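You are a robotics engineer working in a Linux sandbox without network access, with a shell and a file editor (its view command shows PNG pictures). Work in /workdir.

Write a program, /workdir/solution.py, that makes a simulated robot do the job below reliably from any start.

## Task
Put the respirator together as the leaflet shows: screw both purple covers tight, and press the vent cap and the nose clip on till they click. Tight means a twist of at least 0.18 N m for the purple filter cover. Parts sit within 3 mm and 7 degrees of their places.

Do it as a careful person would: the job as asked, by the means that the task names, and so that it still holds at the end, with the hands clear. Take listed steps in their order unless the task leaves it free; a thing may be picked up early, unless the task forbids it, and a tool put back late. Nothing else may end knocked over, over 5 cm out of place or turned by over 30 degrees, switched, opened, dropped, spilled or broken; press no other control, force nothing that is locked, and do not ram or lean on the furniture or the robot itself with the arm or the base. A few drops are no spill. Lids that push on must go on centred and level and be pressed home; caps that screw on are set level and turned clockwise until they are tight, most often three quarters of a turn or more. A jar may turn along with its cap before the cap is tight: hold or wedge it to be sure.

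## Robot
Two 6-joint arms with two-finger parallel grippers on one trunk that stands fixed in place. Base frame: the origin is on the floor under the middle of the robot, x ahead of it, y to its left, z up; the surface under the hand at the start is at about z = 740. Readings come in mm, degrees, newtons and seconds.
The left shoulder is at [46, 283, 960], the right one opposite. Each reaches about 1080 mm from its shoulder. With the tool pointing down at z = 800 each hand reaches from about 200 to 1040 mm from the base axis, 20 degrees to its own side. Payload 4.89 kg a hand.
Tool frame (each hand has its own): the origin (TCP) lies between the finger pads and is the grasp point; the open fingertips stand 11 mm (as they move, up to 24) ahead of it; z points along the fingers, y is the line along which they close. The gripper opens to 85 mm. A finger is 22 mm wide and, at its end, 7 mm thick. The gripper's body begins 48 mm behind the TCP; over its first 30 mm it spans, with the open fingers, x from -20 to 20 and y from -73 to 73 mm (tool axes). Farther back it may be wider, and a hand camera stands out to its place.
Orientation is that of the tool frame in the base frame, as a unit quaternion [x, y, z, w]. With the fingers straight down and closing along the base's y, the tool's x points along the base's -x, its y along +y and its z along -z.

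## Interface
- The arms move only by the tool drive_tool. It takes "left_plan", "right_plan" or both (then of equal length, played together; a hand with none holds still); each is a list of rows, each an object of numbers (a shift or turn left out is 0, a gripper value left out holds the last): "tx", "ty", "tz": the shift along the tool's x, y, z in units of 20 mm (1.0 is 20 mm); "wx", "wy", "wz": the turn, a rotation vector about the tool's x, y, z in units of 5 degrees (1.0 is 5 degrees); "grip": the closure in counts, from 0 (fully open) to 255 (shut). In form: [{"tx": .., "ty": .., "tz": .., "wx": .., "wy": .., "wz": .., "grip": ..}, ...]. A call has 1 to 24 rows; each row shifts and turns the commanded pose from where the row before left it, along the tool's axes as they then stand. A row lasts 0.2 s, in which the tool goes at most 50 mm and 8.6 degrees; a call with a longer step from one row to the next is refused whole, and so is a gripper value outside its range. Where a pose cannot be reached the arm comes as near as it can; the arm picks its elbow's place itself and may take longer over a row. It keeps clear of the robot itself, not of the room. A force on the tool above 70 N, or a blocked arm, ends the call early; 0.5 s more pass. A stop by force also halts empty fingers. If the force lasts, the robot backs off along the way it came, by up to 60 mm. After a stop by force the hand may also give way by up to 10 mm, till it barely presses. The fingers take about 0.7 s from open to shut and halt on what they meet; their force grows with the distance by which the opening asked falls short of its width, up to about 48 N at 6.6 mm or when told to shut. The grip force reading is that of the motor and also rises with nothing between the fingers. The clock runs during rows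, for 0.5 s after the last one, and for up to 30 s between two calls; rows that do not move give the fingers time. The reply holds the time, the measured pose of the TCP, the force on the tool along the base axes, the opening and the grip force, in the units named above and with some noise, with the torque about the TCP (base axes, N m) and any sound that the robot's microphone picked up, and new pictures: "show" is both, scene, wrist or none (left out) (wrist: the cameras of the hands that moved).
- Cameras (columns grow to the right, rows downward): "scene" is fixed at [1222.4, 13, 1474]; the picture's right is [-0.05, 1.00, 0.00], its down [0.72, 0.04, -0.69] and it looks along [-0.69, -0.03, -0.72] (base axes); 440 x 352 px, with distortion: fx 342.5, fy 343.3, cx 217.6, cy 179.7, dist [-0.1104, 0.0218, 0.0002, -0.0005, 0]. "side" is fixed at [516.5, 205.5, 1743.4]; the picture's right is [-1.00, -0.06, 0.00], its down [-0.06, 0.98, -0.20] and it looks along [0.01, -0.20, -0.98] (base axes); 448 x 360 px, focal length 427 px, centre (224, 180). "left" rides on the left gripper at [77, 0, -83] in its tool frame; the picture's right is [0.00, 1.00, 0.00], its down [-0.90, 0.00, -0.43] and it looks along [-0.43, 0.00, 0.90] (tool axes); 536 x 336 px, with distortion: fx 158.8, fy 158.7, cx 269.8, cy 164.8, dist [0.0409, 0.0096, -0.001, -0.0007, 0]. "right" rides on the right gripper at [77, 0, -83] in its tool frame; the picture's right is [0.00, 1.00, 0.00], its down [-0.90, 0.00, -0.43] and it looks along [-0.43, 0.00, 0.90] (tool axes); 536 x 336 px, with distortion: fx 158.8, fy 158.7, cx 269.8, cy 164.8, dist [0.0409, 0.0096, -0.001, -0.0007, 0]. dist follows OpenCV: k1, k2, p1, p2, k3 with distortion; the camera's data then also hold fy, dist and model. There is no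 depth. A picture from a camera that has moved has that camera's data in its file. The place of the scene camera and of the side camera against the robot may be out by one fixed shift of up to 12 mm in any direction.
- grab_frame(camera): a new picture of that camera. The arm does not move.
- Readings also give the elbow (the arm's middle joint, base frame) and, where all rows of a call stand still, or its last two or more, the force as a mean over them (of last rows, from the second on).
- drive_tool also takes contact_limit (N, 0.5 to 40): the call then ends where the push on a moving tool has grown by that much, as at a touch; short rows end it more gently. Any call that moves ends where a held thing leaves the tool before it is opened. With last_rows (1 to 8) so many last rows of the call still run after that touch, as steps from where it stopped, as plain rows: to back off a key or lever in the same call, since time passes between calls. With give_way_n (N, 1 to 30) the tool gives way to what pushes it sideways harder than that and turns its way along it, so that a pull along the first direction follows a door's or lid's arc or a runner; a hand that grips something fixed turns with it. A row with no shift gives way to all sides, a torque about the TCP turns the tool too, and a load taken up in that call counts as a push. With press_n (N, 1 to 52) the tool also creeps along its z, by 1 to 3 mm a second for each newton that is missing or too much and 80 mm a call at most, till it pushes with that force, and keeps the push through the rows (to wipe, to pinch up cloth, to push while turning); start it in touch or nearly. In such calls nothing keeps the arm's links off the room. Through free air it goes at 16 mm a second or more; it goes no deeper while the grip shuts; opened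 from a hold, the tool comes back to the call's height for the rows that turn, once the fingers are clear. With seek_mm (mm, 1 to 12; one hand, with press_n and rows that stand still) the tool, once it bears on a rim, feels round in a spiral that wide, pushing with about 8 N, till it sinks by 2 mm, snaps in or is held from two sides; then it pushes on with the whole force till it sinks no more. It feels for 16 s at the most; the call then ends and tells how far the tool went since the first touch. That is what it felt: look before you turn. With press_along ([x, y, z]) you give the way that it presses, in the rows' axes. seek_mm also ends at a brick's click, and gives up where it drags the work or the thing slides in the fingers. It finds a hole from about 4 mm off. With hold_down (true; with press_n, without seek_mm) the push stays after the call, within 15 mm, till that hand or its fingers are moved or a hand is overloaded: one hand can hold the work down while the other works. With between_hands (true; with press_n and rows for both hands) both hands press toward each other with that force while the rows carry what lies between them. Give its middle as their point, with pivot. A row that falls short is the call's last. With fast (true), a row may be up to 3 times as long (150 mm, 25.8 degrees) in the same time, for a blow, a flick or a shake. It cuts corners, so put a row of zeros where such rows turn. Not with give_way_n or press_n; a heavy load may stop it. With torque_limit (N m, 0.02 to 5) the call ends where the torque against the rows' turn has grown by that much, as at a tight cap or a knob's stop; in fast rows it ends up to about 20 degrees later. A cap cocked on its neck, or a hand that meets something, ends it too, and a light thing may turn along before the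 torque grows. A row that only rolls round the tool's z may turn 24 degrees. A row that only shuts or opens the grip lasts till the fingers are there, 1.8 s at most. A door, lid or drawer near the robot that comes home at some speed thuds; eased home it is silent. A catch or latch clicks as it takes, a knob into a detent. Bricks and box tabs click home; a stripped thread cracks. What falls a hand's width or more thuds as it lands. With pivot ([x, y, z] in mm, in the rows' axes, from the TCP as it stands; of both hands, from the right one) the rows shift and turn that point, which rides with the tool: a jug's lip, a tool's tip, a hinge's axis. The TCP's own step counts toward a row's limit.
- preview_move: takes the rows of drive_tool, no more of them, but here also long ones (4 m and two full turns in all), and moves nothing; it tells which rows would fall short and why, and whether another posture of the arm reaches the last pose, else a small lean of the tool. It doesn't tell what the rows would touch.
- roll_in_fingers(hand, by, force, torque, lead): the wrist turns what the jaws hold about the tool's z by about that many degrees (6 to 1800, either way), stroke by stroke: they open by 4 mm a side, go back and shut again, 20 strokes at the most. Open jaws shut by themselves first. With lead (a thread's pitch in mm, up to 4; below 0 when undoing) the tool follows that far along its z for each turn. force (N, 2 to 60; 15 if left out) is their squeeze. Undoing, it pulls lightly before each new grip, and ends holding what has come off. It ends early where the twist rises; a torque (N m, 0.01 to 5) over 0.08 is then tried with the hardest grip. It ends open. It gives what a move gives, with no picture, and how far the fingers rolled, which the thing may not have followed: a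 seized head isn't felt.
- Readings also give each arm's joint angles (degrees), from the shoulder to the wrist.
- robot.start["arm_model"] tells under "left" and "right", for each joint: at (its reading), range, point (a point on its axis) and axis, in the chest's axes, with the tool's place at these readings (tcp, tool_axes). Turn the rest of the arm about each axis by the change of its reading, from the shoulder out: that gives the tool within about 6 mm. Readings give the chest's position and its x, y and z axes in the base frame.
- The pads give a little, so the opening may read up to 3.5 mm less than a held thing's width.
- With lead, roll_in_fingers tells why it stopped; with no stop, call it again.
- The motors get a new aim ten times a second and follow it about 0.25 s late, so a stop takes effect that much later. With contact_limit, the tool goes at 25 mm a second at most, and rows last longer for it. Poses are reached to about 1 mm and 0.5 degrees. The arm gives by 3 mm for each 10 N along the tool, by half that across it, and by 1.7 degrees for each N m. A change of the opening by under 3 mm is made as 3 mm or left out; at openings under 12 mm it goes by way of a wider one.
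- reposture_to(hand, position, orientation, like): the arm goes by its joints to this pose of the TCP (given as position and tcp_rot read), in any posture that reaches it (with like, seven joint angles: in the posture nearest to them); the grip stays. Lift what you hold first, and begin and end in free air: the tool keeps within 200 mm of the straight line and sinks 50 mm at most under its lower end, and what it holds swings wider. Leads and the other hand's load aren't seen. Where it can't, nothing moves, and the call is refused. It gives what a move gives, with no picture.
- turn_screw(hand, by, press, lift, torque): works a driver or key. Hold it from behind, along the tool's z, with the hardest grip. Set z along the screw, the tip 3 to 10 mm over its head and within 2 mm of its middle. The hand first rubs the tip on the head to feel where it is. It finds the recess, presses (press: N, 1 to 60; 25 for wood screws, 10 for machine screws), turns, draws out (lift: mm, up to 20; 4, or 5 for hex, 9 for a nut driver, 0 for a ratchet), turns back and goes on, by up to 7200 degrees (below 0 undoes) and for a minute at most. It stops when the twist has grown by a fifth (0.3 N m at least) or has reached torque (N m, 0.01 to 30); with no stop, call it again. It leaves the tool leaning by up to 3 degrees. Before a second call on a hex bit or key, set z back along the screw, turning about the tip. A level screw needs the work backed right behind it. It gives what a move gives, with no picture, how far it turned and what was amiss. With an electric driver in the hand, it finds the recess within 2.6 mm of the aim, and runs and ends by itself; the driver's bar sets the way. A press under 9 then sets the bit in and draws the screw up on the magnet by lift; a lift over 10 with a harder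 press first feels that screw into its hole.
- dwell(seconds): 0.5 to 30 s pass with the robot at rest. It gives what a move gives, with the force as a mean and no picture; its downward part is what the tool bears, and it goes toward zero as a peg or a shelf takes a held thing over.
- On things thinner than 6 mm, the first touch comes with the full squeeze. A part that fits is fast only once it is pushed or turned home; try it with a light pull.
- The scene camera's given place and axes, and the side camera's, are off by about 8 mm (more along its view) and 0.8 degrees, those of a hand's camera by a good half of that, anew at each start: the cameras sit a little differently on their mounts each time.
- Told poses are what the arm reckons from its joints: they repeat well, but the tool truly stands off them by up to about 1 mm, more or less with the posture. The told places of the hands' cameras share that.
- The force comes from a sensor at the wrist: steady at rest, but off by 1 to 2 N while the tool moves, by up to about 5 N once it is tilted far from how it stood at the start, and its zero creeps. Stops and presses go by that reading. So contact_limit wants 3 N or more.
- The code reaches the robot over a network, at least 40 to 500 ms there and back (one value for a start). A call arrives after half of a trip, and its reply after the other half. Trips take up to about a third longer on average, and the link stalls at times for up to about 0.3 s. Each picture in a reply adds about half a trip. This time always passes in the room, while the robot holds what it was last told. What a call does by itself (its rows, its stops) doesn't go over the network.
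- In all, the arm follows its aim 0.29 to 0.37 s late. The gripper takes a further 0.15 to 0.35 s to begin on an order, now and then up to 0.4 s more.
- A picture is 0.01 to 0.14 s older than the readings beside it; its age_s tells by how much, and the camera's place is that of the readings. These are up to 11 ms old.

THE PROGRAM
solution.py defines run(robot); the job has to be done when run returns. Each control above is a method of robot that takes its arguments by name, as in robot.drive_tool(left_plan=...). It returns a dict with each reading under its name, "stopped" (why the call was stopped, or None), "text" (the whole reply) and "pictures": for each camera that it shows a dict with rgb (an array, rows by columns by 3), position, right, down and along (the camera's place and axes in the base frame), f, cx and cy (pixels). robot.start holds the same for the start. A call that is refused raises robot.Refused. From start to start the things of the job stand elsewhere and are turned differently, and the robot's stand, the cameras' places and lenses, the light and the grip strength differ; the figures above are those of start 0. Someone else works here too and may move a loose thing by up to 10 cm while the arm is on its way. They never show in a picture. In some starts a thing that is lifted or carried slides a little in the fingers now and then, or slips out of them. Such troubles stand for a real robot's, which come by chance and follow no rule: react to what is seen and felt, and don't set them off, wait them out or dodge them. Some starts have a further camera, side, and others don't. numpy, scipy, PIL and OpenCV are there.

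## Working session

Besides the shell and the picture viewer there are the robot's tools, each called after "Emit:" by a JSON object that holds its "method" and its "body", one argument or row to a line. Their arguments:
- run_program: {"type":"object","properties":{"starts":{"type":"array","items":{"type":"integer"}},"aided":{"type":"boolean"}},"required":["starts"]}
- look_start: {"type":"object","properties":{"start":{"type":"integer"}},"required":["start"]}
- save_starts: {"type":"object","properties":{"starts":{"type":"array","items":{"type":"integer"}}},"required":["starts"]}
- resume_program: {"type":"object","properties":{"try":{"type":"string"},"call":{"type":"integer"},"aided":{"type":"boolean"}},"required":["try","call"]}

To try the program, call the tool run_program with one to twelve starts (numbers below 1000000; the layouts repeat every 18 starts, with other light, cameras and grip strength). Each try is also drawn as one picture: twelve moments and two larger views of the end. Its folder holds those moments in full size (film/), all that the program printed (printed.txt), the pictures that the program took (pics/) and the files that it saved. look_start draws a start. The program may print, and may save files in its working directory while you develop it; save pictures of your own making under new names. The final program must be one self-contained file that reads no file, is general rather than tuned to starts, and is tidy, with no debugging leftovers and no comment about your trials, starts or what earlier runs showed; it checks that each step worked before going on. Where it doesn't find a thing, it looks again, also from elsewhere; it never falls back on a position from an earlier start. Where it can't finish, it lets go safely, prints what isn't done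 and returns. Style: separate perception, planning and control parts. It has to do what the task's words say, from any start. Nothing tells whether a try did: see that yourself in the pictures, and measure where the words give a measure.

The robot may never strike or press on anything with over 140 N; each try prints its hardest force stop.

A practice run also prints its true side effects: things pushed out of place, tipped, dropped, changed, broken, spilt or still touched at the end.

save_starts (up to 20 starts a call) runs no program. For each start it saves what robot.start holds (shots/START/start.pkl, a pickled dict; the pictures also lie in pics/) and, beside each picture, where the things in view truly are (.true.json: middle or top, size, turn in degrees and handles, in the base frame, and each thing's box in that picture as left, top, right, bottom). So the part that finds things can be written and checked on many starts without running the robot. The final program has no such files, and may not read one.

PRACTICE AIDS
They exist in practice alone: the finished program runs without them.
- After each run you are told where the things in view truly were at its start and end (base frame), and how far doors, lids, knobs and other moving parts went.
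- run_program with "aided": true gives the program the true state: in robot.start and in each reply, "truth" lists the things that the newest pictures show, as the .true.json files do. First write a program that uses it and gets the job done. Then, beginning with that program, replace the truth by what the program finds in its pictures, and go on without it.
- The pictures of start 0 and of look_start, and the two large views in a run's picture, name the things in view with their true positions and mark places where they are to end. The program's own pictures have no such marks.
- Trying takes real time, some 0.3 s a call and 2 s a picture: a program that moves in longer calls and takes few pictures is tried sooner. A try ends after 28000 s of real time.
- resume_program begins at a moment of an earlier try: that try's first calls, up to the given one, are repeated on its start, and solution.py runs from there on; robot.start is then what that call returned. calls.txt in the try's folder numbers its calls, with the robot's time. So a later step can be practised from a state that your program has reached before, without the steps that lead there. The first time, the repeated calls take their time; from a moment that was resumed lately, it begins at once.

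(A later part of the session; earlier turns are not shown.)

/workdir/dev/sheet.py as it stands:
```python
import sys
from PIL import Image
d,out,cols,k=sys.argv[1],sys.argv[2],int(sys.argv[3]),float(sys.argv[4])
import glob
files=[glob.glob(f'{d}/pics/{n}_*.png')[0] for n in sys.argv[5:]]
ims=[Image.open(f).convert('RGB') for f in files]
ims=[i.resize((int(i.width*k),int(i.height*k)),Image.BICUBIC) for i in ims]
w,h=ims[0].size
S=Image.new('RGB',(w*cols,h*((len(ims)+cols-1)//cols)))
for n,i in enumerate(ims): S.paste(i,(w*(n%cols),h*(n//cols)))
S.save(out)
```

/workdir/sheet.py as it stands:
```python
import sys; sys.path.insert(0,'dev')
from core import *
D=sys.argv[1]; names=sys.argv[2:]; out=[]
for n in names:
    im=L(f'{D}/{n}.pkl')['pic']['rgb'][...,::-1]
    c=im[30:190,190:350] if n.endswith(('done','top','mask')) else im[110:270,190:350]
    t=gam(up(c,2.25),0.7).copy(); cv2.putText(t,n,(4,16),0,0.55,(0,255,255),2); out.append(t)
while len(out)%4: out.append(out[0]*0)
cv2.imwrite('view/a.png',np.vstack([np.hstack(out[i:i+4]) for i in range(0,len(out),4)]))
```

Emit:
{"method": "run_program", "body": {
  "starts": [2003,2004,2005,2006,2007,2008,2009,2010,2011,2012,2013,2014],
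  "aided": false
}}

```text
start 2003: the program ran to its end; ended at 869 s after 485 calls; force stops 0; side effects: none; picture: runs/036_start2003/film.png
truly, at the start (base frame, mm): respirator mask middle [746.0, -33.0, 789.0], turned 130.0 degrees; blue valve disc middle [617.0, 88.0, 754.0], turned -154.0 degrees; blue valve disc middle [744.0, 276.0, 754.0], turned -118.0 degrees; blue valve disc middle [559.0, -101.0, 754.0], turned 151.0 degrees; orange sealing ring middle [720.0, 171.0, 759.0], turned -135.0 degrees; grey filter cartridge middle [791.0, 100.0, 762.0], turned -135.0 degrees; white filter disc middle [815.0, 210.0, 759.0], turned -135.0 degrees; orange sealing ring middle [508.0, -41.0, 759.0], turned -135.0 degrees; grey filter cartridge middle [617.0, -156.0, 762.0], turned -172.0 degrees; white filter disc middle [469.0, -136.0, 759.0], turned -135.0 degrees; purple filter cover middle [932.0, 105.0, 769.0], turned -31.0 degrees; purple filter cover middle [531.0, -295.0, 769.0], turned 29.0 degrees; silver vent cap middle [667.0, 213.0, 759.0], turned -176.0 degrees; yellow nose clip middle [592.0, -228.0, 755.0], turned 164.0 degrees; leaflet middle [920.0, -173.0, 873.0], turned -132.0 degrees; teal project board middle [681.0, -2.0, 748.0], turned -135.0 degrees
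truly, at the end (base frame, mm): respirator mask middle [746.0, -33.0, 789.0], turned 130.0 degrees; blue valve disc middle [716.0, 2.0, 822.0], turned -157.0 degrees; blue valve disc middle [786.0, 1.0, 824.0], turned -118.0 degrees; blue valve disc middle [776.0, -68.0, 822.0], turned 159.0 degrees; orange sealing ring middle [716.0, 1.0, 819.0], turned -140.0 degrees; grey filter cartridge middle [717.0, 2.0, 836.0], turned -135.0 degrees; white filter disc middle [810.0, 40.0, 762.0], turned -128.0 degrees; orange sealing ring middle [776.0, -70.0, 819.0], turned -138.0 degrees; grey filter cartridge middle [776.0, -69.0, 835.0], turned -173.0 degrees; white filter disc middle [716.0, 2.0, 849.0], turned -132.0 degrees; purple filter cover middle [932.0, 105.0, 769.0], turned -31.0 degrees; purple filter cover middle [531.0, -295.0, 769.0], turned 29.0 degrees; silver vent cap middle [786.0, 0.0, 824.0], turned -172.0 degrees; yellow nose clip middle [711.0, -63.0, 817.0], turned 130.0 degrees
Stopped: no loose filter disc is in sight. Not done: filter disc (second cup), filter cover (first cup), filter cover (second cup).

start 2004: the program ran to its end; ended at 957 s after 594 calls; force stops 1, the hardest at 70 N; side effects: none; picture: runs/036_start2004/film.png
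truly, at the start (base frame, mm): respirator mask middle [725.0, -64.0, 789.0], turned 50.0 degrees; blue valve disc middle [831.0, 306.0, 754.0], turned -111.0 degrees; blue valve disc middle [542.0, 16.0, 754.0], turned 120.0 degrees; blue valve disc middle [651.0, 109.0, 754.0], turned 66.0 degrees; orange sealing ring middle [720.0, 171.0, 759.0], turned -135.0 degrees; grey filter cartridge middle [901.0, 221.0, 762.0], turned 39.0 degrees; white filter disc middle [815.0, 210.0, 759.0], turned -135.0 degrees; orange sealing ring middle [508.0, -41.0, 759.0], turned -135.0 degrees; grey filter cartridge middle [832.0, 72.0, 762.0], turned 172.0 degrees; white filter disc middle [469.0, -136.0, 759.0], turned -135.0 degrees; purple filter cover middle [972.0, 90.0, 769.0], turned 164.0 degrees; purple filter cover middle [507.0, -264.0, 769.0], turned -153.0 degrees; silver vent cap middle [766.0, 255.0, 759.0], turned 26.0 degrees; yellow nose clip middle [404.0, -184.0, 755.0], turned 130.0 degrees; teal project board middle [681.0, -2.0, 748.0], turned -135.0 degrees; leaflet middle [894.0, -234.0, 873.0], turned -132.0 degrees
truly, at the end (base frame, mm): respirator mask middle [723.0, -65.0, 789.0], turned 50.0 degrees; blue valve disc middle [763.0, -98.0, 824.0], turned -116.0 degrees; blue valve disc middle [753.0, -29.0, 822.0], turned 115.0 degrees; blue valve disc middle [694.0, -99.0, 822.0], turned 60.0 degrees; orange sealing ring middle [753.0, -30.0, 819.0], turned -141.0 degrees; grey filter cartridge middle [694.0, -100.0, 835.0], turned 39.0 degrees; white filter disc middle [753.0, -29.0, 848.0], turned -134.0 degrees; orange sealing ring middle [693.0, -100.0, 819.0], turned -134.0 degrees; grey filter cartridge middle [753.0, -29.0, 835.0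], turned 172.0 degrees; white filter disc middle [693.0, -99.0, 848.0], turned -141.0 degrees; purple filter cover middle [693.0, -100.0, 843.0], turned 127.0 degrees; purple filter cover middle [753.0, -29.0, 843.0], turned -172.0 degrees; silver vent cap middle [763.0, -98.0, 824.0], turned 21.0 degrees; yellow nose clip middle [688.0, -35.0, 817.0], turned 50.0 degrees

start 2005: the program ran to its end; ended at 935 s after 591 calls; force stops 1, the hardest at 70 N; side effects: none; picture: runs/036_start2005/film.png
truly, at the start (base frame, mm): respirator mask middle [681.0, -2.0, 789.0], turned -135.0 degrees; blue valve disc middle [900.0, 237.0, 754.0], turned 41.0 degrees; blue valve disc middle [392.0, -28.0, 754.0], turned -59.0 degrees; blue valve disc middle [539.0, 98.0, 754.0], turned 49.0 degrees; orange sealing ring middle [684.0, 206.0, 759.0], turned -135.0 degrees; grey filter cartridge middle [748.0, 156.0, 762.0], turned 162.0 degrees; white filter disc middle [780.0, 245.0, 759.0], turned -135.0 degrees; orange sealing ring middle [472.0, -6.0, 759.0], turned -135.0 degrees; grey filter cartridge middle [472.0, -239.0, 762.0], turned -146.0 degrees; white filter disc middle [433.0, -101.0, 759.0], turned -135.0 degrees; purple filter cover middle [595.0, 128.0, 769.0], turned -142.0 degrees; purple filter cover middle [382.0, -165.0, 769.0], turned 49.0 degrees; silver vent cap middle [710.0, 296.0, 759.0], turned 133.0 degrees; yellow nose clip middle [598.0, -191.0, 755.0], turned -20.0 degrees; teal project board middle [646.0, 33.0, 748.0], turned -135.0 degrees; leaflet middle [853.0, -197.0, 873.0], turned -132.0 degrees
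truly, at the end (base frame, mm): respirator mask middle [681.0, -3.0, 789.0], turned -135.0 degrees; blue valve disc middle [713.0, 29.0, 822.0], turned 46.0 degrees; blue valve disc middle [644.0, 34.0, 824.0], turned -59.0 degrees; blue valve disc middle [648.0, -35.0, 822.0], turned 43.0 degrees; orange sealing ring middle [648.0, -36.0, 819.0], turned -135.0 degrees; grey filter cartridge middle [649.0, -36.0, 835.0], turned 167.0 degrees; white filter disc middle [649.0, -36.0, 848.0], turned -142.0 degrees; orange sealing ring middle [714.0, 30.0, 819.0], turned -132.0 degrees; grey filter cartridge middle [715.0, 29.0, 835.0], turned -152.0 degrees; white filter disc middle [713.0, 29.0, 848.0], turned -135.0 degrees; purple filter cover middle [648.0, -35.0, 843.0], turned -169.0 degrees; purple filter cover middle [714.0, 29.0, 843.0], turned 43.0 degrees; silver vent cap middle [644.0, 34.0, 824.0], turned 138.0 degrees; yellow nose clip middle [713.0, -36.0, 817.0], turned 45.0 degrees
truly, parts that move: brown kit box left front ear turns from 90 (shut) to 0 (open) degrees: -0 at the start, -0 to -0 on the way, -0 at the end

start 2006: the program ran to its end; ended at 931 s after 564 calls; force stops 0; side effects: none; picture: runs/036_start2006/film.png
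truly, at the start (base frame, mm): respirator mask middle [710.0, -111.0, 789.0], turned -135.0 degrees; blue valve disc middle [713.0, 188.0, 754.0], turned 141.0 degrees; blue valve disc middle [493.0, -18.0, 752.0], turned -119.0 degrees; blue valve disc middle [400.0, -168.0, 754.0], turned 145.0 degrees; orange sealing ring middle [713.0, 97.0, 759.0], turned -135.0 degrees; grey filter cartridge middle [849.0, -63.0, 762.0], turned -46.0 degrees; white filter disc middle [809.0, 137.0, 759.0], turned -135.0 degrees; orange sealing ring middle [502.0, -115.0, 759.0], turned -135.0 degrees; grey filter cartridge middle [614.0, -256.0, 762.0], turned 28.0 degrees; white filter disc middle [463.0, -211.0, 759.0], turned -135.0 degrees; purple filter cover middle [769.0, 25.0, 769.0], turned 65.0 degrees; purple filter cover middle [383.0, -261.0, 769.0], turned -43.0 degrees; silver vent cap middle [658.0, 17.0, 759.0], turned 166.0 degrees; yellow nose clip middle [562.0, -56.0, 755.0], turned 43.0 degrees; leaflet middle [875.0, -320.0, 873.0], turned -130.0 degrees; teal project board middle [675.0, -76.0, 748.0], turned -135.0 degrees
truly, at the end (base frame, mm): respirator mask middle [711.0, -111.0, 789.0], turned -135.0 degrees; blue valve disc middle [744.0, -79.0, 822.0], turned 177.0 degrees; blue valve disc middle [679.0, -143.0, 822.0], turned -108.0 degrees; blue valve disc middle [675.0, -74.0, 824.0], turned 142.0 degrees; orange sealing ring middle [679.0, -144.0, 819.0], turned -123.0 degrees; grey filter cartridge middle [679.0, -143.0, 835.0], turned -46.0 degrees; white filter disc middle [678.0, -143.0, 848.0], turned -132.0 degrees; orange sealing ring middle [744.0, -79.0, 819.0], turned -141.0 degrees; grey filter cartridge middle [745.0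, -78.0, 835.0], turned 28.0 degrees; white filter disc middle [746.0, -79.0, 848.0], turned -142.0 degrees; purple filter cover middle [679.0, -143.0, 843.0], turned 60.0 degrees; purple filter cover middle [744.0, -79.0, 843.0], turned -49.0 degrees; silver vent cap middle [675.0, -74.0, 824.0], turned 176.0 degrees; yellow nose clip middle [744.0, -144.0, 817.0], turned 45.0 degrees

start 2007: the program ran to its end; ended at 1293 s after 630 calls; force stops 0; side effects: none; picture: runs/036_start2007/film.png
truly, at the start (base frame, mm): respirator mask middle [752.0, -144.0, 789.0], turned -135.0 degrees; blue valve disc middle [890.0, 165.0, 754.0], turned -112.0 degrees; blue valve disc middle [827.0, 163.0, 754.0], turned 148.0 degrees; blue valve disc middle [723.0, 12.0, 754.0], turned -150.0 degrees; orange sealing ring middle [755.0, 65.0, 759.0], turned -135.0 degrees; grey filter cartridge middle [826.0, -6.0, 762.0], turned -135.0 degrees; white filter disc middle [851.0, 104.0, 759.0], turned -135.0 degrees; orange sealing ring middle [543.0, -147.0, 759.0], turned -135.0 degrees; grey filter cartridge middle [595.0, -213.0, 762.0], turned -92.0 degrees; white filter disc middle [504.0, -243.0, 759.0], turned -135.0 degrees; purple filter cover middle [977.0, 10.0, 769.0], turned -59.0 degrees; purple filter cover middle [438.0, -301.0, 769.0], turned 12.0 degrees; silver vent cap middle [658.0, 59.0, 759.0], turned -71.0 degrees; yellow nose clip middle [532.0, -394.0, 755.0], turned 97.0 degrees; teal project board middle [716.0, -108.0, 748.0], turned -135.0 degrees; leaflet middle [985.0, -251.0, 873.0], turned -140.0 degrees
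truly, at the end (base frame, mm): respirator mask middle [751.0, -144.0, 789.0], turned -135.0 degrees; blue valve disc middle [783.0, -112.0, 822.0], turned -113.0 degrees; blue valve disc middle [718.0, -176.0, 822.0], turned -130.0 degrees; blue valve disc middle [714.0, -108.0, 824.0], turned -149.0 degrees; orange sealing ring middle [719.0, -176.0, 819.0], turned -11.0 degrees; grey filter cartridge middle [719.0, -176.0, 835.0], turned -141.0 degrees; white filter disc middle [782.0, -112.0, 848.0], turned -141.0 degrees; orange sealing ring middle [783.0, -112.0, 819.0], turned -138.0 degrees; grey filter cartridge middle [784.0, -112.0, 835.0], turned -97.0 degrees; white filter disc middle [718.0, -176.0, 848.0], turned -144.0 degrees; purple filter cover middle [718.0, -177.0, 843.0], turned -90.0 degrees; purple filter cover middle [783.0, -112.0, 843.0], turned 1.0 degrees; silver vent cap middle [714.0, -107.0, 824.0], turned 9.0 degrees; yellow nose clip middle [783.0, -177.0, 817.0], turned 45.0 degrees

start 2008: the program ran to its end; ended at 916 s after 588 calls; force stops 0; side effects: none; picture: runs/036_start2008/film.png
truly, at the start (base frame, mm): respirator mask middle [716.0, -37.0, 789.0], turned -135.0 degrees; blue valve disc middle [433.0, -63.0, 754.0], turned 96.0 degrees; blue valve disc middle [635.0, -256.0, 754.0], turned 48.0 degrees; blue valve disc middle [565.0, 125.0, 751.0], turned 63.0 degrees; orange sealing ring middle [720.0, 171.0, 759.0], turned -135.0 degrees; grey filter cartridge middle [660.0, 110.0, 762.0], turned -175.0 degrees; white filter disc middle [815.0, 210.0, 759.0], turned -135.0 degrees; orange sealing ring middle [508.0, -41.0, 759.0], turned -135.0 degrees; grey filter cartridge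 middle [658.0, -170.0, 762.0], turned 33.0 degrees; white filter disc middle [469.0, -136.0, 759.0], turned -135.0 degrees; purple filter cover middle [983.0, 170.0, 769.0], turned -108.0 degrees; purple filter cover middle [477.0, -237.0, 769.0], turned -53.0 degrees; silver vent cap middle [769.0, 99.0, 759.0], turned 94.0 degrees; yellow nose clip middle [538.0, -156.0, 755.0], turned -13.0 degrees; leaflet middle [857.0, -256.0, 873.0], turned -137.0 degrees; teal project board middle [681.0, -2.0, 748.0], turned -135.0 degrees
truly, at the end (base frame, mm): respirator mask middle [716.0, -37.0, 789.0], turned -135.0 degrees; blue valve disc middle [680.0, -1.0, 824.0], turned 89.0 degrees; blue valve disc middle [749.0, -4.0, 822.0], turned 43.0 degrees; blue valve disc middle [684.0, -70.0, 822.0], turned 66.0 degrees; orange sealing ring middle [685.0, -70.0, 819.0], turned -135.0 degrees; grey filter cartridge middle [685.0, -70.0, 835.0], turned -170.0 degrees; white filter disc middle [684.0, -69.0, 848.0], turned -147.0 degrees; orange sealing ring middle [748.0, -5.0, 819.0], turned -135.0 degrees; grey filter cartridge middle [749.0, -4.0, 835.0], turned 39.0 degrees; white filter disc middle [749.0, -5.0, 848.0], turned -130.0 degrees; purple filter cover middle [684.0, -70.0, 843.0], turned -139.0 degrees; purple filter cover middle [749.0, -4.0, 843.0], turned -64.0 degrees; silver vent cap middle [679.0, 0.0, 824.0], turned 103.0 degrees; yellow nose clip middle [749.0, -69.0, 817.0], turned 45.0 degrees

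start 2009: the program ran to its end; ended at 1024 s after 622 calls; force stops 0; side effects: none; picture: runs/036_start2009/film.png
truly, at the start (base frame, mm): respirator mask middle [752.0, -73.0, 789.0], turned -135.0 degrees; blue valve disc middle [653.0, -133.0, 754.0], turned -20.0 degrees; blue valve disc middle [710.0, -250.0, 754.0], turned -180.0 degrees; blue valve disc middle [660.0, 112.0, 754.0], turned -93.0 degrees; orange sealing ring middle [755.0, 136.0, 759.0], turned -135.0 degrees; grey filter cartridge middle [805.0, 255.0, 762.0], turned 12.0 degrees; white filter disc middle [851.0, 175.0, 759.0], turned -135.0 degrees; orange sealing ring middle [543.0, -76.0, 759.0], turned -135.0 degrees; grey filter cartridge middle [626.0, -190.0, 762.0], turned 139.0 degrees; white filter disc middle [504.0, -172.0, 759.0], turned -135.0 degrees; purple filter cover middle [907.0, 60.0, 769.0], turned 72.0 degrees; purple filter cover middle [598.0, -342.0, 769.0], turned -93.0 degrees; silver vent cap middle [847.0, -7.0, 759.0], turned 117.0 degrees; yellow nose clip middle [550.0, 27.0, 755.0], turned -50.0 degrees; teal project board middle [716.0, -37.0, 748.0], turned -135.0 degrees
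truly, at the end (base frame, mm): respirator mask middle [749.0, -74.0, 789.0], turned -134.0 degrees; blue valve disc middle [717.0, -107.0, 822.0], turned -15.0 degrees; blue valve disc middle [781.0, -40.0, 822.0], turned -178.0 degrees; blue valve disc middle [712.0, -37.0, 824.0], turned -57.0 degrees; orange sealing ring middle [781.0, -39.0, 819.0], turned -130.0 degrees; grey filter cartridge middle [782.0, -41.0, 835.0], turned 47.0 degrees; white filter disc middle [718.0, -107.0, 848.0], turned -138.0 degrees; orange sealing ring middle [718.0, -106.0, 819.0], turned -128.0 degrees; grey filter cartridge middle [718.0, -107.0, 835.0], turned 135.0 degrees; white filter disc middle [781.0, -41.0, 848.0], turned -141.0 degrees; purple filter cover middle [781.0, -41.0, 843.0], turned 64.0 degrees; purple filter cover middle [717.0, -106.0, 843.0], turned -100.0 degrees; silver vent cap middle [712.0, -37.0, 824.0], turned 128.0 degrees; yellow nose clip middle [782.0, -106.0, 817.0], turned -134.0 degrees

start 2010: the program ran to its end; ended at 554 s after 310 calls; force stops 0; side effects: resp seal0 on the floor; picture: runs/036_start2010/film.png
truly, at the start (base frame, mm): respirator mask middle [716.0, -108.0, 789.0], turned -135.0 degrees; blue valve disc middle [758.0, 189.0, 754.0], turned -157.0 degrees; blue valve disc middle [904.0, -22.0, 754.0], turned 78.0 degrees; blue valve disc middle [679.0, -243.0, 754.0], turned -118.0 degrees; orange sealing ring middle [720.0, 100.0, 759.0], turned -135.0 degrees; grey filter cartridge middle [805.0, -2.0, 762.0], turned -150.0 degrees; white filter disc middle [815.0, 139.0, 759.0], turned -135.0 degrees; orange sealing ring middle [508.0, -112.0, 759.0], turned -135.0 degrees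; grey filter cartridge middle [582.0, -216.0, 762.0], turned -125.0 degrees; white filter disc middle [469.0, -207.0, 759.0], turned -135.0 degrees; purple filter cover middle [834.0, 222.0, 769.0], turned -133.0 degrees; purple filter cover middle [406.0, -171.0, 769.0], turned -45.0 degrees; silver vent cap middle [964.0, 96.0, 759.0], turned -76.0 degrees; yellow nose clip middle [590.0, -371.0, 755.0], turned 50.0 degrees; leaflet middle [846.0, -316.0, 873.0], turned -135.0 degrees; teal project board middle [681.0, -73.0, 748.0], turned -135.0 degrees
truly, at the end (base frame, mm): respirator mask middle [716.0, -108.0, 789.0], turned -135.0 degrees; blue valve disc middle [679.0, -71.0, 824.0], turned -123.0 degrees; blue valve disc middle [748.0, -76.0, 822.0], turned 69.0 degrees; blue valve disc middle [683.0, -141.0, 822.0], turned -116.0 degrees; orange sealing ring middle [527.0, 109.0, 2.0], turned -113.0 degrees; grey filter cartridge middle [805.0, -2.0, 762.0], turned -150.0 degrees; white filter disc middle [815.0, 139.0, 759.0], turned -135.0 degrees; orange sealing ring middle [685.0, -141.0, 819.0], turned -138.0 degrees; grey filter cartridge middle [582.0, -216.0, 762.0], turned -125.0 degrees; white filter disc middle [469.0, -207.0, 759.0], turned -135.0 degrees; purple filter cover middle [834.0, 222.0, 769.0], turned -133.0 degrees; purple filter cover middle [406.0, -171.0, 769.0], turned -45.0 degrees; silver vent cap middle [965.0, 96.0, 759.0], turned -76.0 degrees; yellow nose clip middle [590.0, -371.0, 755.0], turned 50.0 degrees
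Stopped: no loose sealing ring is in sight. Not done: sealing ring (second cup), nose clip (nose), vent cap (vent), filter cartridge (first cup), filter cartridge (second cup), filter disc (first cup), filter disc (second cup), filter cover (first cup), filter cover (second cup).

start 2011: the program ran to its end; ended at 1024 s after 600 calls; force stops 0; side effects: none; picture: runs/036_start2011/film.png
truly, at the start (base frame, mm): respirator mask middle [678.0, 103.0, 789.0], turned 135.0 degrees; blue valve disc middle [836.0, 255.0, 754.0], turned 73.0 degrees; blue valve disc middle [648.0, -44.0, 754.0], turned 96.0 degrees; blue valve disc middle [360.0, -8.0, 754.0], turned -164.0 degrees; orange sealing ring middle [684.0, 277.0, 759.0], turned -135.0 degrees; grey filter cartridge middle [504.0, 163.0, 762.0], turned -92.0 degrees; white filter disc middle [780.0, 316.0, 759.0], turned -135.0 degrees; orange sealing ring middle [472.0, 65.0, 759.0], turned -135.0 degrees; grey filter cartridge middle [445.0, -165.0, 762.0], turned -114.0 degrees; white filter disc middle [433.0, -30.0, 759.0], turned -135.0 degrees; purple filter cover middle [945.0, 197.0, 769.0], turned 100.0 degrees; purple filter cover middle [517.0, -73.0, 769.0], turned 52.0 degrees; silver vent cap middle [644.0, 230.0, 759.0], turned -123.0 degrees; yellow nose clip middle [600.0, -6.0, 755.0], turned -168.0 degrees; leaflet middle [837.0, -117.0, 873.0], turned -141.0 degrees; teal project board middle [646.0, 104.0, 748.0], turned -135.0 degrees
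truly, at the end (base frame, mm): respirator mask middle [678.0, 102.0, 789.0], turned 135.0 degrees; blue valve disc middle [710.0, 70.0, 822.0], turned 75.0 degrees; blue valve disc middle [645.0, 135.0, 822.0], turned 92.0 degrees; blue valve disc middle [714.0, 139.0, 824.0], turned -167.0 degrees; orange sealing ring middle [645.0, 134.0, 819.0], turned -135.0 degrees; grey filter cartridge middle [711.0, 69.0, 835.0], turned -101.0 degrees; white filter disc middle [646.0, 134.0, 848.0], turned -131.0 degrees; orange sealing ring middle [710.0, 69.0, 819.0], turned -132.0 degrees; grey filter cartridge middle [646.0, 135.0, 835.0], turned -106.0 degrees; white filter disc middle [709.0, 70.0, 848.0], turned -143.0 degrees; purple filter cover middle [710.0, 70.0, 843.0], turned 81.0 degrees; purple filter cover middle [645.0, 135.0, 843.0], turned 44.0 degrees; silver vent cap middle [715.0, 139.0, 824.0], turned -123.0 degrees; yellow nose clip middle [645.0, 70.0, 817.0], turned 135.0 degrees

start 2012: the program ran to its end; ended at 1063 s after 580 calls; force stops 1, the hardest at 70 N; side effects: none; picture: runs/036_start2012/film.png
truly, at the start (base frame, mm): respirator mask middle [716.0, -108.0, 789.0], turned -135.0 degrees; blue valve disc middle [614.0, -156.0, 754.0], turned -4.0 degrees; blue valve disc middle [468.0, -40.0, 750.0], turned 130.0 degrees; blue valve disc middle [540.0, -54.0, 754.0], turned -60.0 degrees; orange sealing ring middle [720.0, 100.0, 759.0], turned -135.0 degrees; grey filter cartridge middle [637.0, 21.0, 762.0], turned 116.0 degrees; white filter disc middle [815.0, 139.0, 759.0], turned -135.0 degrees; orange sealing ring middle [508.0, -112.0, 759.0], turned -135.0 degrees; grey filter cartridge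 middle [421.0, -260.0, 762.0], turned 66.0 degrees; white filter disc middle [469.0, -207.0, 759.0], turned -135.0 degrees; purple filter cover middle [955.0, 133.0, 769.0], turned -75.0 degrees; purple filter cover middle [381.0, -172.0, 769.0], turned -28.0 degrees; silver vent cap middle [862.0, -8.0, 759.0], turned 28.0 degrees; yellow nose clip middle [588.0, -367.0, 755.0], turned 166.0 degrees; teal project board middle [681.0, -73.0, 748.0], turned -135.0 degrees; leaflet middle [932.0, -268.0, 873.0], turned -124.0 degrees
truly, at the end (base frame, mm): respirator mask middle [714.0, -108.0, 789.0], turned -135.0 degrees; blue valve disc middle [681.0, -140.0, 822.0], turned -14.0 degrees; blue valve disc middle [677.0, -71.0, 824.0], turned 120.0 degrees; blue valve disc middle [746.0, -75.0, 822.0], turned -60.0 degrees; orange sealing ring middle [681.0, -141.0, 819.0], turned -124.0 degrees; grey filter cartridge middle [681.0, -141.0, 835.0], turned 150.0 degrees; white filter disc middle [681.0, -140.0, 848.0], turned -94.0 degrees; orange sealing ring middle [747.0, -75.0, 819.0], turned -138.0 degrees; grey filter cartridge middle [747.0, -75.0, 835.0], turned 76.0 degrees; white filter disc middle [747.0, -75.0, 848.0], turned -141.0 degrees; purple filter cover middle [681.0, -140.0, 843.0], turned -98.0 degrees; purple filter cover middle [746.0, -75.0, 843.0], turned -46.0 degrees; silver vent cap middle [677.0, -71.0, 824.0], turned 28.0 degrees; yellow nose clip middle [746.0, -140.0, 817.0], turned -135.0 degrees

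start 2013: the program ran to its end; ended at 903 s after 584 calls; force stops 2, the hardest at 70 N; side effects: none; picture: runs/036_start2013/film.png
truly, at the start (base frame, mm): respirator mask middle [681.0, -73.0, 789.0], turned -135.0 degrees; blue valve disc middle [909.0, 161.0, 754.0], turned -72.0 degrees; blue valve disc middle [708.0, 235.0, 754.0], turned -19.0 degrees; blue valve disc middle [409.0, -100.0, 754.0], turned 36.0 degrees; orange sealing ring middle [684.0, 136.0, 759.0], turned -135.0 degrees; grey filter cartridge middle [795.0, 37.0, 762.0], turned -24.0 degrees; white filter disc middle [780.0, 175.0, 759.0], turned -135.0 degrees; orange sealing ring middle [472.0, -76.0, 759.0], turned -135.0 degrees; grey filter cartridge middle [502.0, 17.0, 762.0], turned 150.0 degrees; white filter disc middle [433.0, -172.0, 759.0], turned -135.0 degrees; purple filter cover middle [799.0, 266.0, 769.0], turned -48.0 degrees; purple filter cover middle [559.0, -245.0, 769.0], turned 53.0 degrees; silver vent cap middle [827.0, -37.0, 759.0], turned -49.0 degrees; yellow nose clip middle [600.0, 88.0, 755.0], turned 114.0 degrees; teal project board middle [646.0, -37.0, 748.0], turned -135.0 degrees; leaflet middle [869.0, -230.0, 873.0], turned -132.0 degrees
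truly, at the end (base frame, mm): respirator mask middle [680.0, -73.0, 789.0], turned -135.0 degrees; blue valve disc middle [642.0, -37.0, 824.0], turned -71.0 degrees; blue valve disc middle [712.0, -40.0, 822.0], turned -15.0 degrees; blue valve disc middle [648.0, -106.0, 822.0], turned 42.0 degrees; orange sealing ring middle [649.0, -106.0, 819.0], turned -135.0 degrees; grey filter cartridge middle [648.0, -106.0, 835.0], turned -18.0 degrees; white filter disc middle [648.0, -106.0, 848.0], turned -141.0 degrees; orange sealing ring middle [712.0, -41.0, 819.0], turned -130.0 degrees; grey filter cartridge middle [713.0, -40.0, 835.0], turned 145.0 degrees; white filter disc middle [712.0, -41.0, 848.0], turned -142.0 degrees; purple filter cover middle [712.0, -40.0, 843.0], turned -67.0 degrees; purple filter cover middle [647.0, -106.0, 843.0], turned 37.0 degrees; silver vent cap middle [643.0, -36.0, 824.0], turned -52.0 degrees; yellow nose clip middle [713.0, -105.0, 817.0], turned 46.0 degrees

start 2014: the program ran to its end; ended at 964 s after 613 calls; force stops 0; side effects: none; picture: runs/036_start2014/film.png
truly, at the start (base frame, mm): respirator mask middle [716.0, -108.0, 789.0], turned -135.0 degrees; blue valve disc middle [696.0, 48.0, 754.0], turned -135.0 degrees; blue valve disc middle [534.0, -227.0, 754.0], turned -47.0 degrees; blue valve disc middle [631.0, -13.0, 754.0], turned -65.0 degrees; orange sealing ring middle [720.0, 100.0, 759.0], turned -135.0 degrees; grey filter cartridge middle [791.0, 30.0, 762.0], turned -135.0 degrees; white filter disc middle [815.0, 139.0, 759.0], turned -135.0 degrees; orange sealing ring middle [508.0, -112.0, 759.0], turned -135.0 degrees; grey filter cartridge middle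 [572.0, -299.0, 762.0], turned 47.0 degrees; white filter disc middle [469.0, -207.0, 759.0], turned -135.0 degrees; purple filter cover middle [984.0, 52.0, 769.0], turned -90.0 degrees; purple filter cover middle [394.0, -151.0, 769.0], turned 50.0 degrees; silver vent cap middle [594.0, -157.0, 759.0], turned 6.0 degrees; yellow nose clip middle [617.0, -237.0, 755.0], turned 168.0 degrees; leaflet middle [932.0, -259.0, 873.0], turned -130.0 degrees; teal project board middle [681.0, -73.0, 748.0], turned -135.0 degrees
truly, at the end (base frame, mm): respirator mask middle [715.0, -107.0, 789.0], turned -135.0 degrees; blue valve disc middle [678.0, -71.0, 824.0], turned -150.0 degrees; blue valve disc middle [748.0, -75.0, 822.0], turned -56.0 degrees; blue valve disc middle [682.0, -140.0, 822.0], turned -86.0 degrees; orange sealing ring middle [683.0, -141.0, 819.0], turned -138.0 degrees; grey filter cartridge middle [683.0, -140.0, 835.0], turned -125.0 degrees; white filter disc middle [682.0, -140.0, 848.0], turned -127.0 degrees; orange sealing ring middle [748.0, -75.0, 819.0], turned -142.0 degrees; grey filter cartridge middle [748.0, -74.0, 835.0], turned 51.0 degrees; white filter disc middle [748.0, -74.0, 848.0], turned -142.0 degrees; purple filter cover middle [683.0, -140.0, 843.0], turned -122.0 degrees; purple filter cover middle [748.0, -75.0, 843.0], turned 17.0 degrees; silver vent cap middle [678.0, -71.0, 824.0], turned 7.0 degrees; yellow nose clip middle [748.0, -140.0, 817.0], turned -134.0 degrees
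```

```bash
cd /workdir; ls runs/036_start2003/pics | grep png | sort -n | tail -22 | tr '\n' ' '; echo; tail -66 runs/036_start2003/calls.txt | head -26 | tr '\n' ';'; echo; ls runs/036_start2010/pics | grep png | sort -n | tail -22 | tr '\n' ' '; echo; tail -76 runs/036_start2010/calls.txt | head -36 | tr '\n' ';'
```

```text
450_left.png 455_right.png 458_right.png 461_right.png 465_right.png 475_right.png 478_right.png 490_right.png 493_right.png 496_right.png 500_right.png 504_left.png 507_left.png 510_left.png 513_left.png 516_left.png 521_right.png 524_right.png 527_right.png 531_left.png 534_left.png 537_left.png 
420 741.1 s drive_tool;421 742.6 s drive_tool;422 746.1 s drive_tool;423 747.5 s dwell;424 747.8 s grab_frame;425 750.0 s drive_tool;426 751.4 s dwell;427 751.9 s grab_frame;428 753.3 s drive_tool;429 754.5 s drive_tool;430 755.7 s drive_tool;431 758.8 s drive_tool;432 760.3 s drive_tool;433 762.1 s drive_tool;434 763.9 s drive_tool;435 767.0 s drive_tool;436 768.6 s drive_tool;437 770.4 s drive_tool;438 771.8 s dwell;439 772.2 s grab_frame;440 775.8 s drive_tool;441 777.2 s dwell;442 777.5 s grab_frame;443 779.9 s drive_tool;444 781.3 s dwell;445 781.7 s grab_frame;
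255_left.png 258_left.png 266_left.png 269_left.png 274_right.png 278_right.png 282_right.png 294_right.png 297_right.png 311_right.png 314_right.png 317_right.png 320_right.png 325_left.png 328_left.png 331_left.png 335_right.png 339_right.png 342_right.png 346_left.png 349_left.png 352_left.png 
235 411.7 s dwell;236 412.1 s grab_frame;237 415.0 s drive_tool;238 416.4 s dwell;239 416.7 s grab_frame;240 419.0 s drive_tool;241 421.0 s drive_tool;242 422.4 s dwell;243 422.7 s grab_frame;244 424.2 s drive_tool;245 427.0 s drive_tool;246 428.2 s drive_tool;247 429.5 s drive_tool;248 430.7 s drive_tool;249 432.6 s drive_tool;250 434.6 s drive_tool;251 436.2 s drive_tool;252 438.9 s drive_tool;253 440.2 s dwell;254 440.6 s grab_frame;255 442.9 s drive_tool;256 444.3 s dwell;257 444.6 s grab_frame;258 446.0 s drive_tool;259 447.2 s drive_tool;260 448.4 s drive_tool;261 451.6 s drive_tool;262 453.2 s drive_tool;263 455.1 s drive_tool;264 456.7 s drive_tool;265 460.1 s drive_tool;266 461.9 s drive_tool;267 463.8 s drive_tool;268 465.8 s drive_tool;269 467.1 s dwell;270 467.5 s grab_frame;
```

```bash
cd /workdir && tail -46 runs/036_start2003/calls.txt | head -14 | tr '\n' ';'; echo; tail -46 runs/036_start2010/calls.txt | head -14 | tr '\n' ';'; python3 dev/sheet.py runs/036_start2003 view/a.png 3 1 455 458 461 465 475 478 490 493 496; python3 dev/sheet.py runs/036_start2010 view/b.png 3 1 258 266 269 274 278 282 294 297 311
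```

```text
440 775.8 s drive_tool;441 777.2 s dwell;442 777.5 s grab_frame;443 779.9 s drive_tool;444 781.3 s dwell;445 781.7 s grab_frame;446 784.0 s drive_tool;447 785.4 s dwell;448 785.7 s grab_frame;449 789.9 s drive_tool;450 795.0 s drive_tool;451 796.4 s dwell;452 796.8 s grab_frame;453 799.1 s drive_tool;
265 460.1 s drive_tool;266 461.9 s drive_tool;267 463.8 s drive_tool;268 465.8 s drive_tool;269 467.1 s dwell;270 467.5 s grab_frame;271 471.0 s drive_tool;272 472.3 s dwell;273 472.6 s grab_frame;274 475.1 s drive_tool;275 476.4 s dwell;276 476.7 s grab_frame;277 479.1 s drive_tool;278 480.5 s dwell;
```

View /workdir/view/a.png

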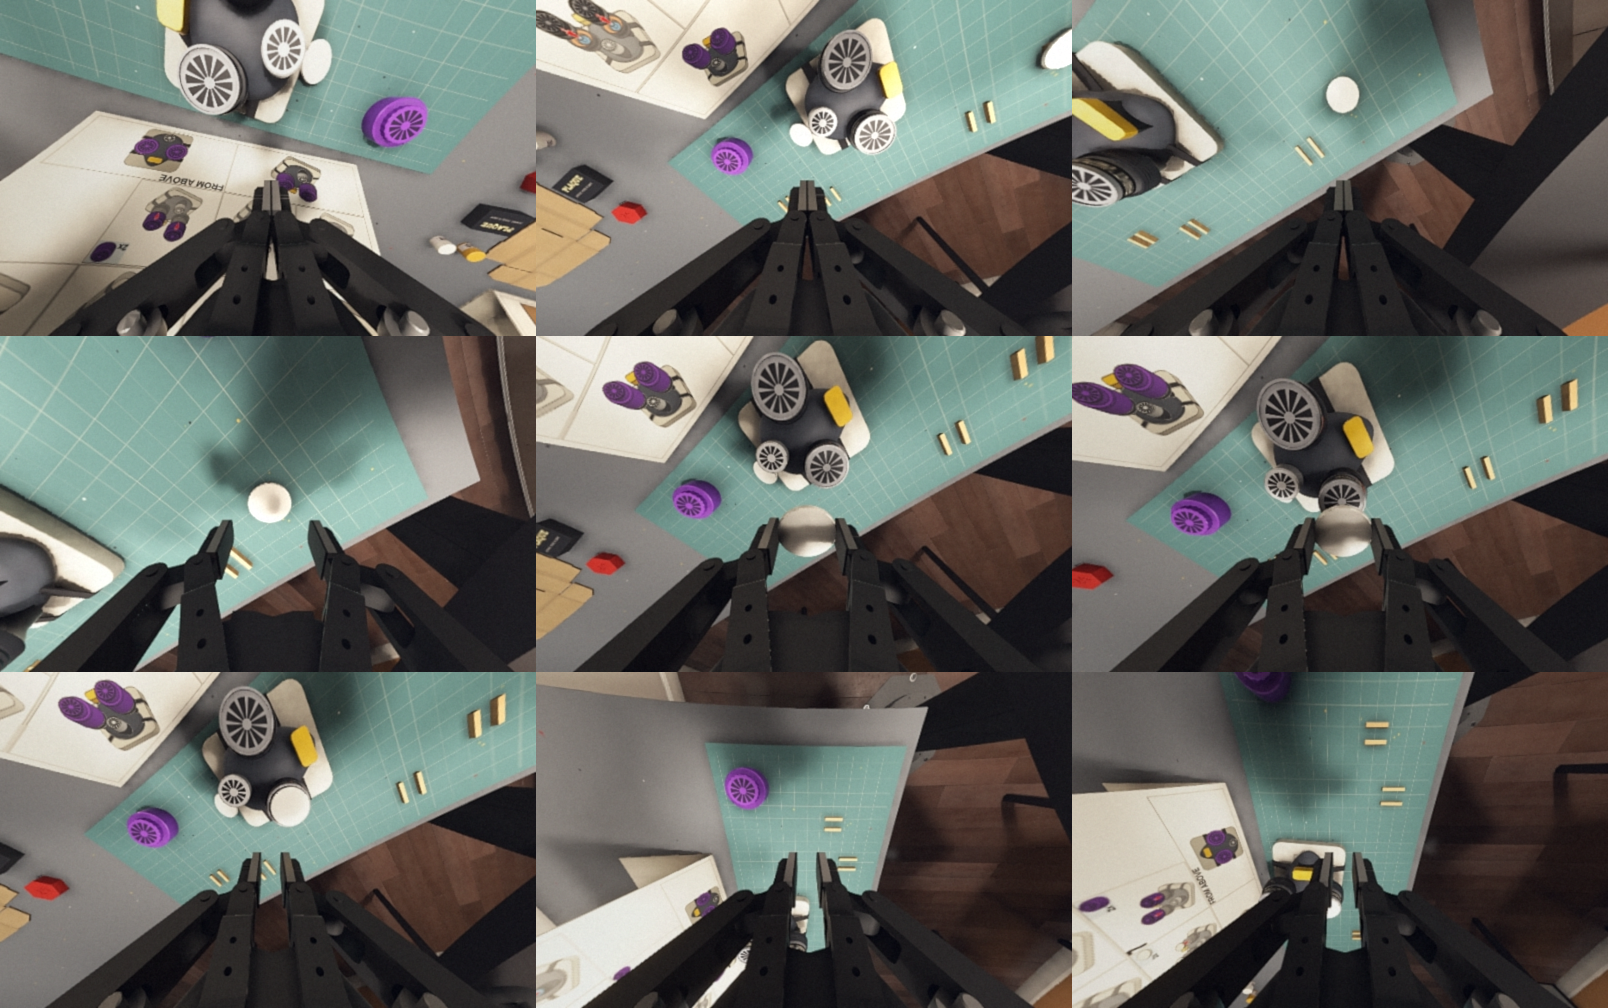

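View /workdir/view/b.png

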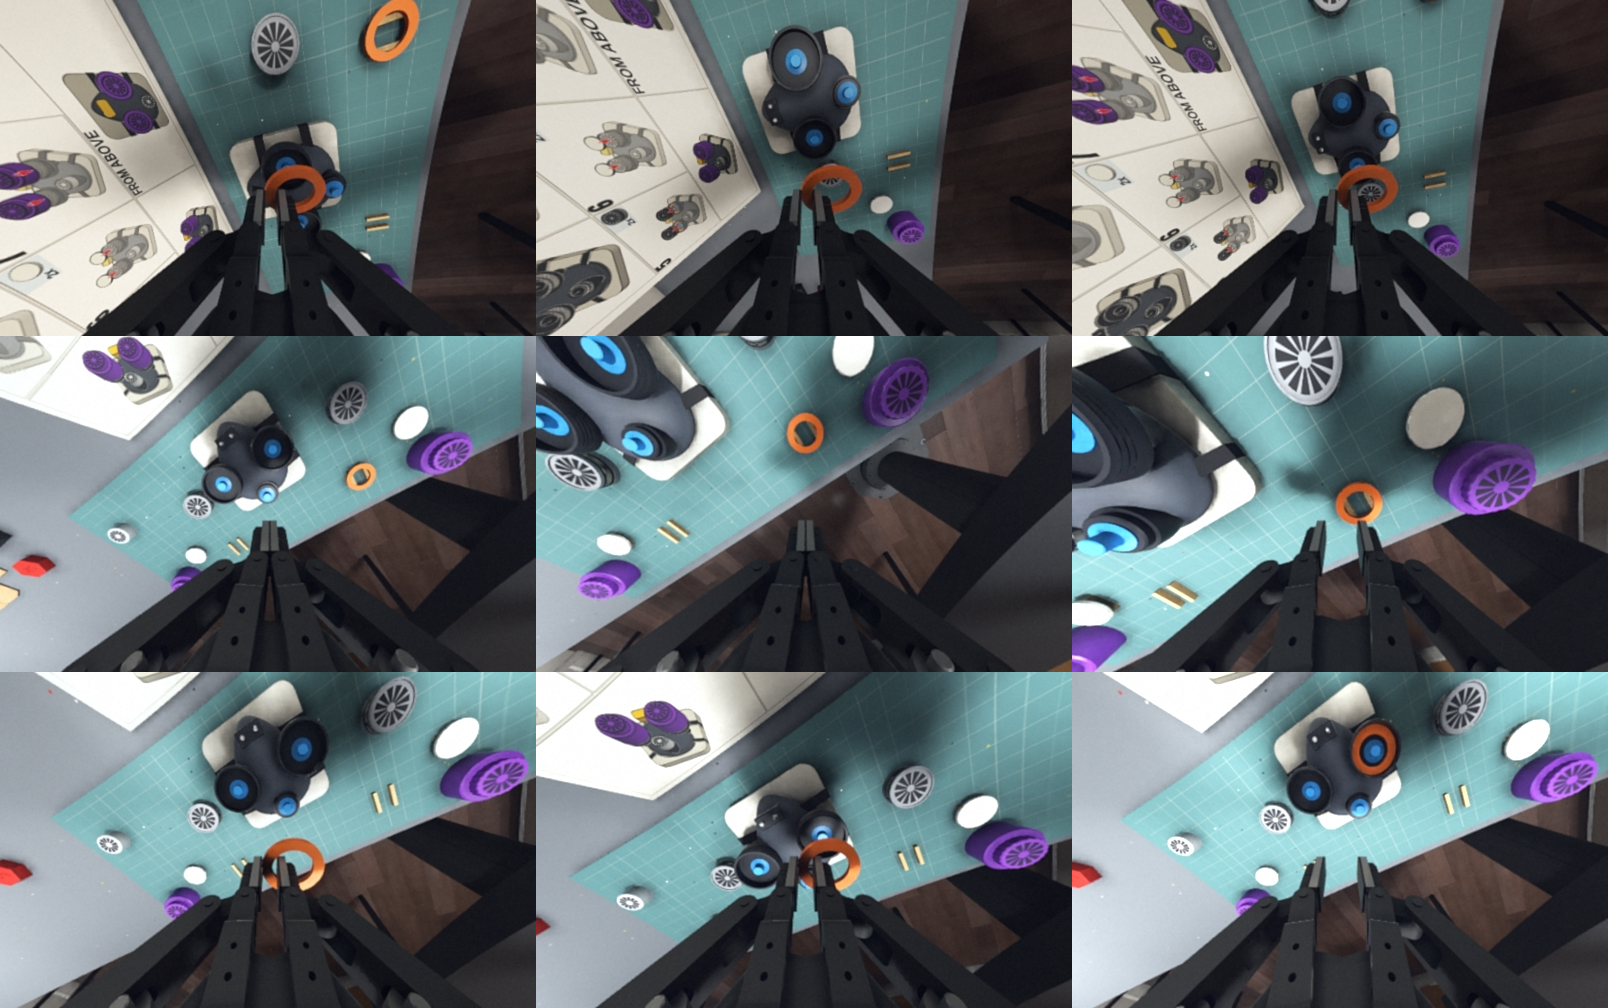

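```bash
cd /workdir && sed -n 195,237p runs/036_start2010/calls.txt | tr '\n' ';'; echo; ls runs/036_start2010/pics | grep png | sort -n | tail -30 | head -12 | tr '\n' ' '; echo; sed -n 372,412p runs/036_start2003/calls.txt | tr '\n' ';'; echo;  ls runs/036_start2003/pics | grep png | sort -n | tail -30 | head -10 | tr '\n' ' '; python3 dev/sheet.py runs/036_start2010 view/b.png 2 1.5 255 258 266 269; ls runs/036_start2010/film
```

```text
195 345.6 s drive_tool;196 347.2 s drive_tool;197 350.6 s drive_tool;198 352.3 s drive_tool;199 354.3 s drive_tool;200 355.6 s dwell;201 356.0 s grab_frame;202 359.1 s drive_tool;203 360.4 s dwell;204 360.8 s grab_frame;205 362.8 s drive_tool;206 364.8 s drive_tool;207 366.1 s dwell;208 366.5 s grab_frame;209 368.0 s drive_tool;210 370.8 s drive_tool;211 372.0 s drive_tool;212 373.2 s drive_tool;213 375.0 s drive_tool;214 376.8 s drive_tool;215 378.4 s drive_tool;216 380.9 s drive_tool;217 382.3 s dwell;218 382.6 s grab_frame;219 385.0 s drive_tool;220 386.3 s dwell;221 386.8 s grab_frame;222 388.3 s dwell;223 389.6 s dwell;224 391.0 s dwell;225 392.3 s dwell;226 394.4 s drive_tool;227 395.7 s dwell;228 396.1 s grab_frame;229 398.4 s drive_tool;230 399.7 s dwell;231 400.1 s grab_frame;232 402.9 s drive_tool;233 406.1 s drive_tool;234 410.4 s drive_tool;235 411.7 s dwell;236 412.1 s grab_frame;237 415.0 s drive_tool;
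201_right.png 206_left.png 210_left.png 220_left.png 223_left.png 237_left.png 240_left.png 244_left.png 255_left.png 258_left.png 266_left.png 269_left.png 
372 652.9 s drive_tool;373 655.8 s drive_tool;374 657.5 s drive_tool;375 659.3 s drive_tool;376 661.1 s drive_tool;377 662.5 s dwell;378 662.8 s grab_frame;379 667.8 s drive_tool;380 671.8 s drive_tool;381 673.1 s dwell;382 673.5 s grab_frame;383 675.8 s drive_tool;384 678.0 s drive_tool;385 679.4 s dwell;386 679.8 s grab_frame;387 681.3 s drive_tool;388 684.1 s drive_tool;389 685.3 s drive_tool;390 686.5 s drive_tool;391 687.7 s drive_tool;392 689.5 s drive_tool;393 691.2 s drive_tool;394 692.8 s drive_tool;395 695.6 s drive_tool;396 696.9 s drive_tool;397 698.2 s dwell;398 698.5 s grab_frame;399 700.7 s drive_tool;400 702.1 s dwell;401 702.5 s grab_frame;402 707.0 s drive_tool;403 711.3 s drive_tool;404 712.7 s dwell;405 713.1 s grab_frame;406 718.5 s drive_tool;407 719.9 s dwell;408 720.2 s grab_frame;409 724.1 s drive_tool;410 725.5 s dwell;411 725.8 s grab_frame;412 728.1 s drive_tool;
395_right.png 399_right.png 411_right.png 414_right.png 426_right.png 431_left.png 435_left.png 447_left.png 450_left.png 455_right.png 00_0s.png
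01_26s.png
02_52s.png
03_77s.png
04_102s.png
05_136s.png
06_189s.png
07_239s.png
08_303s.png
09_373s.png
10_464s.png
11_554s.png
```

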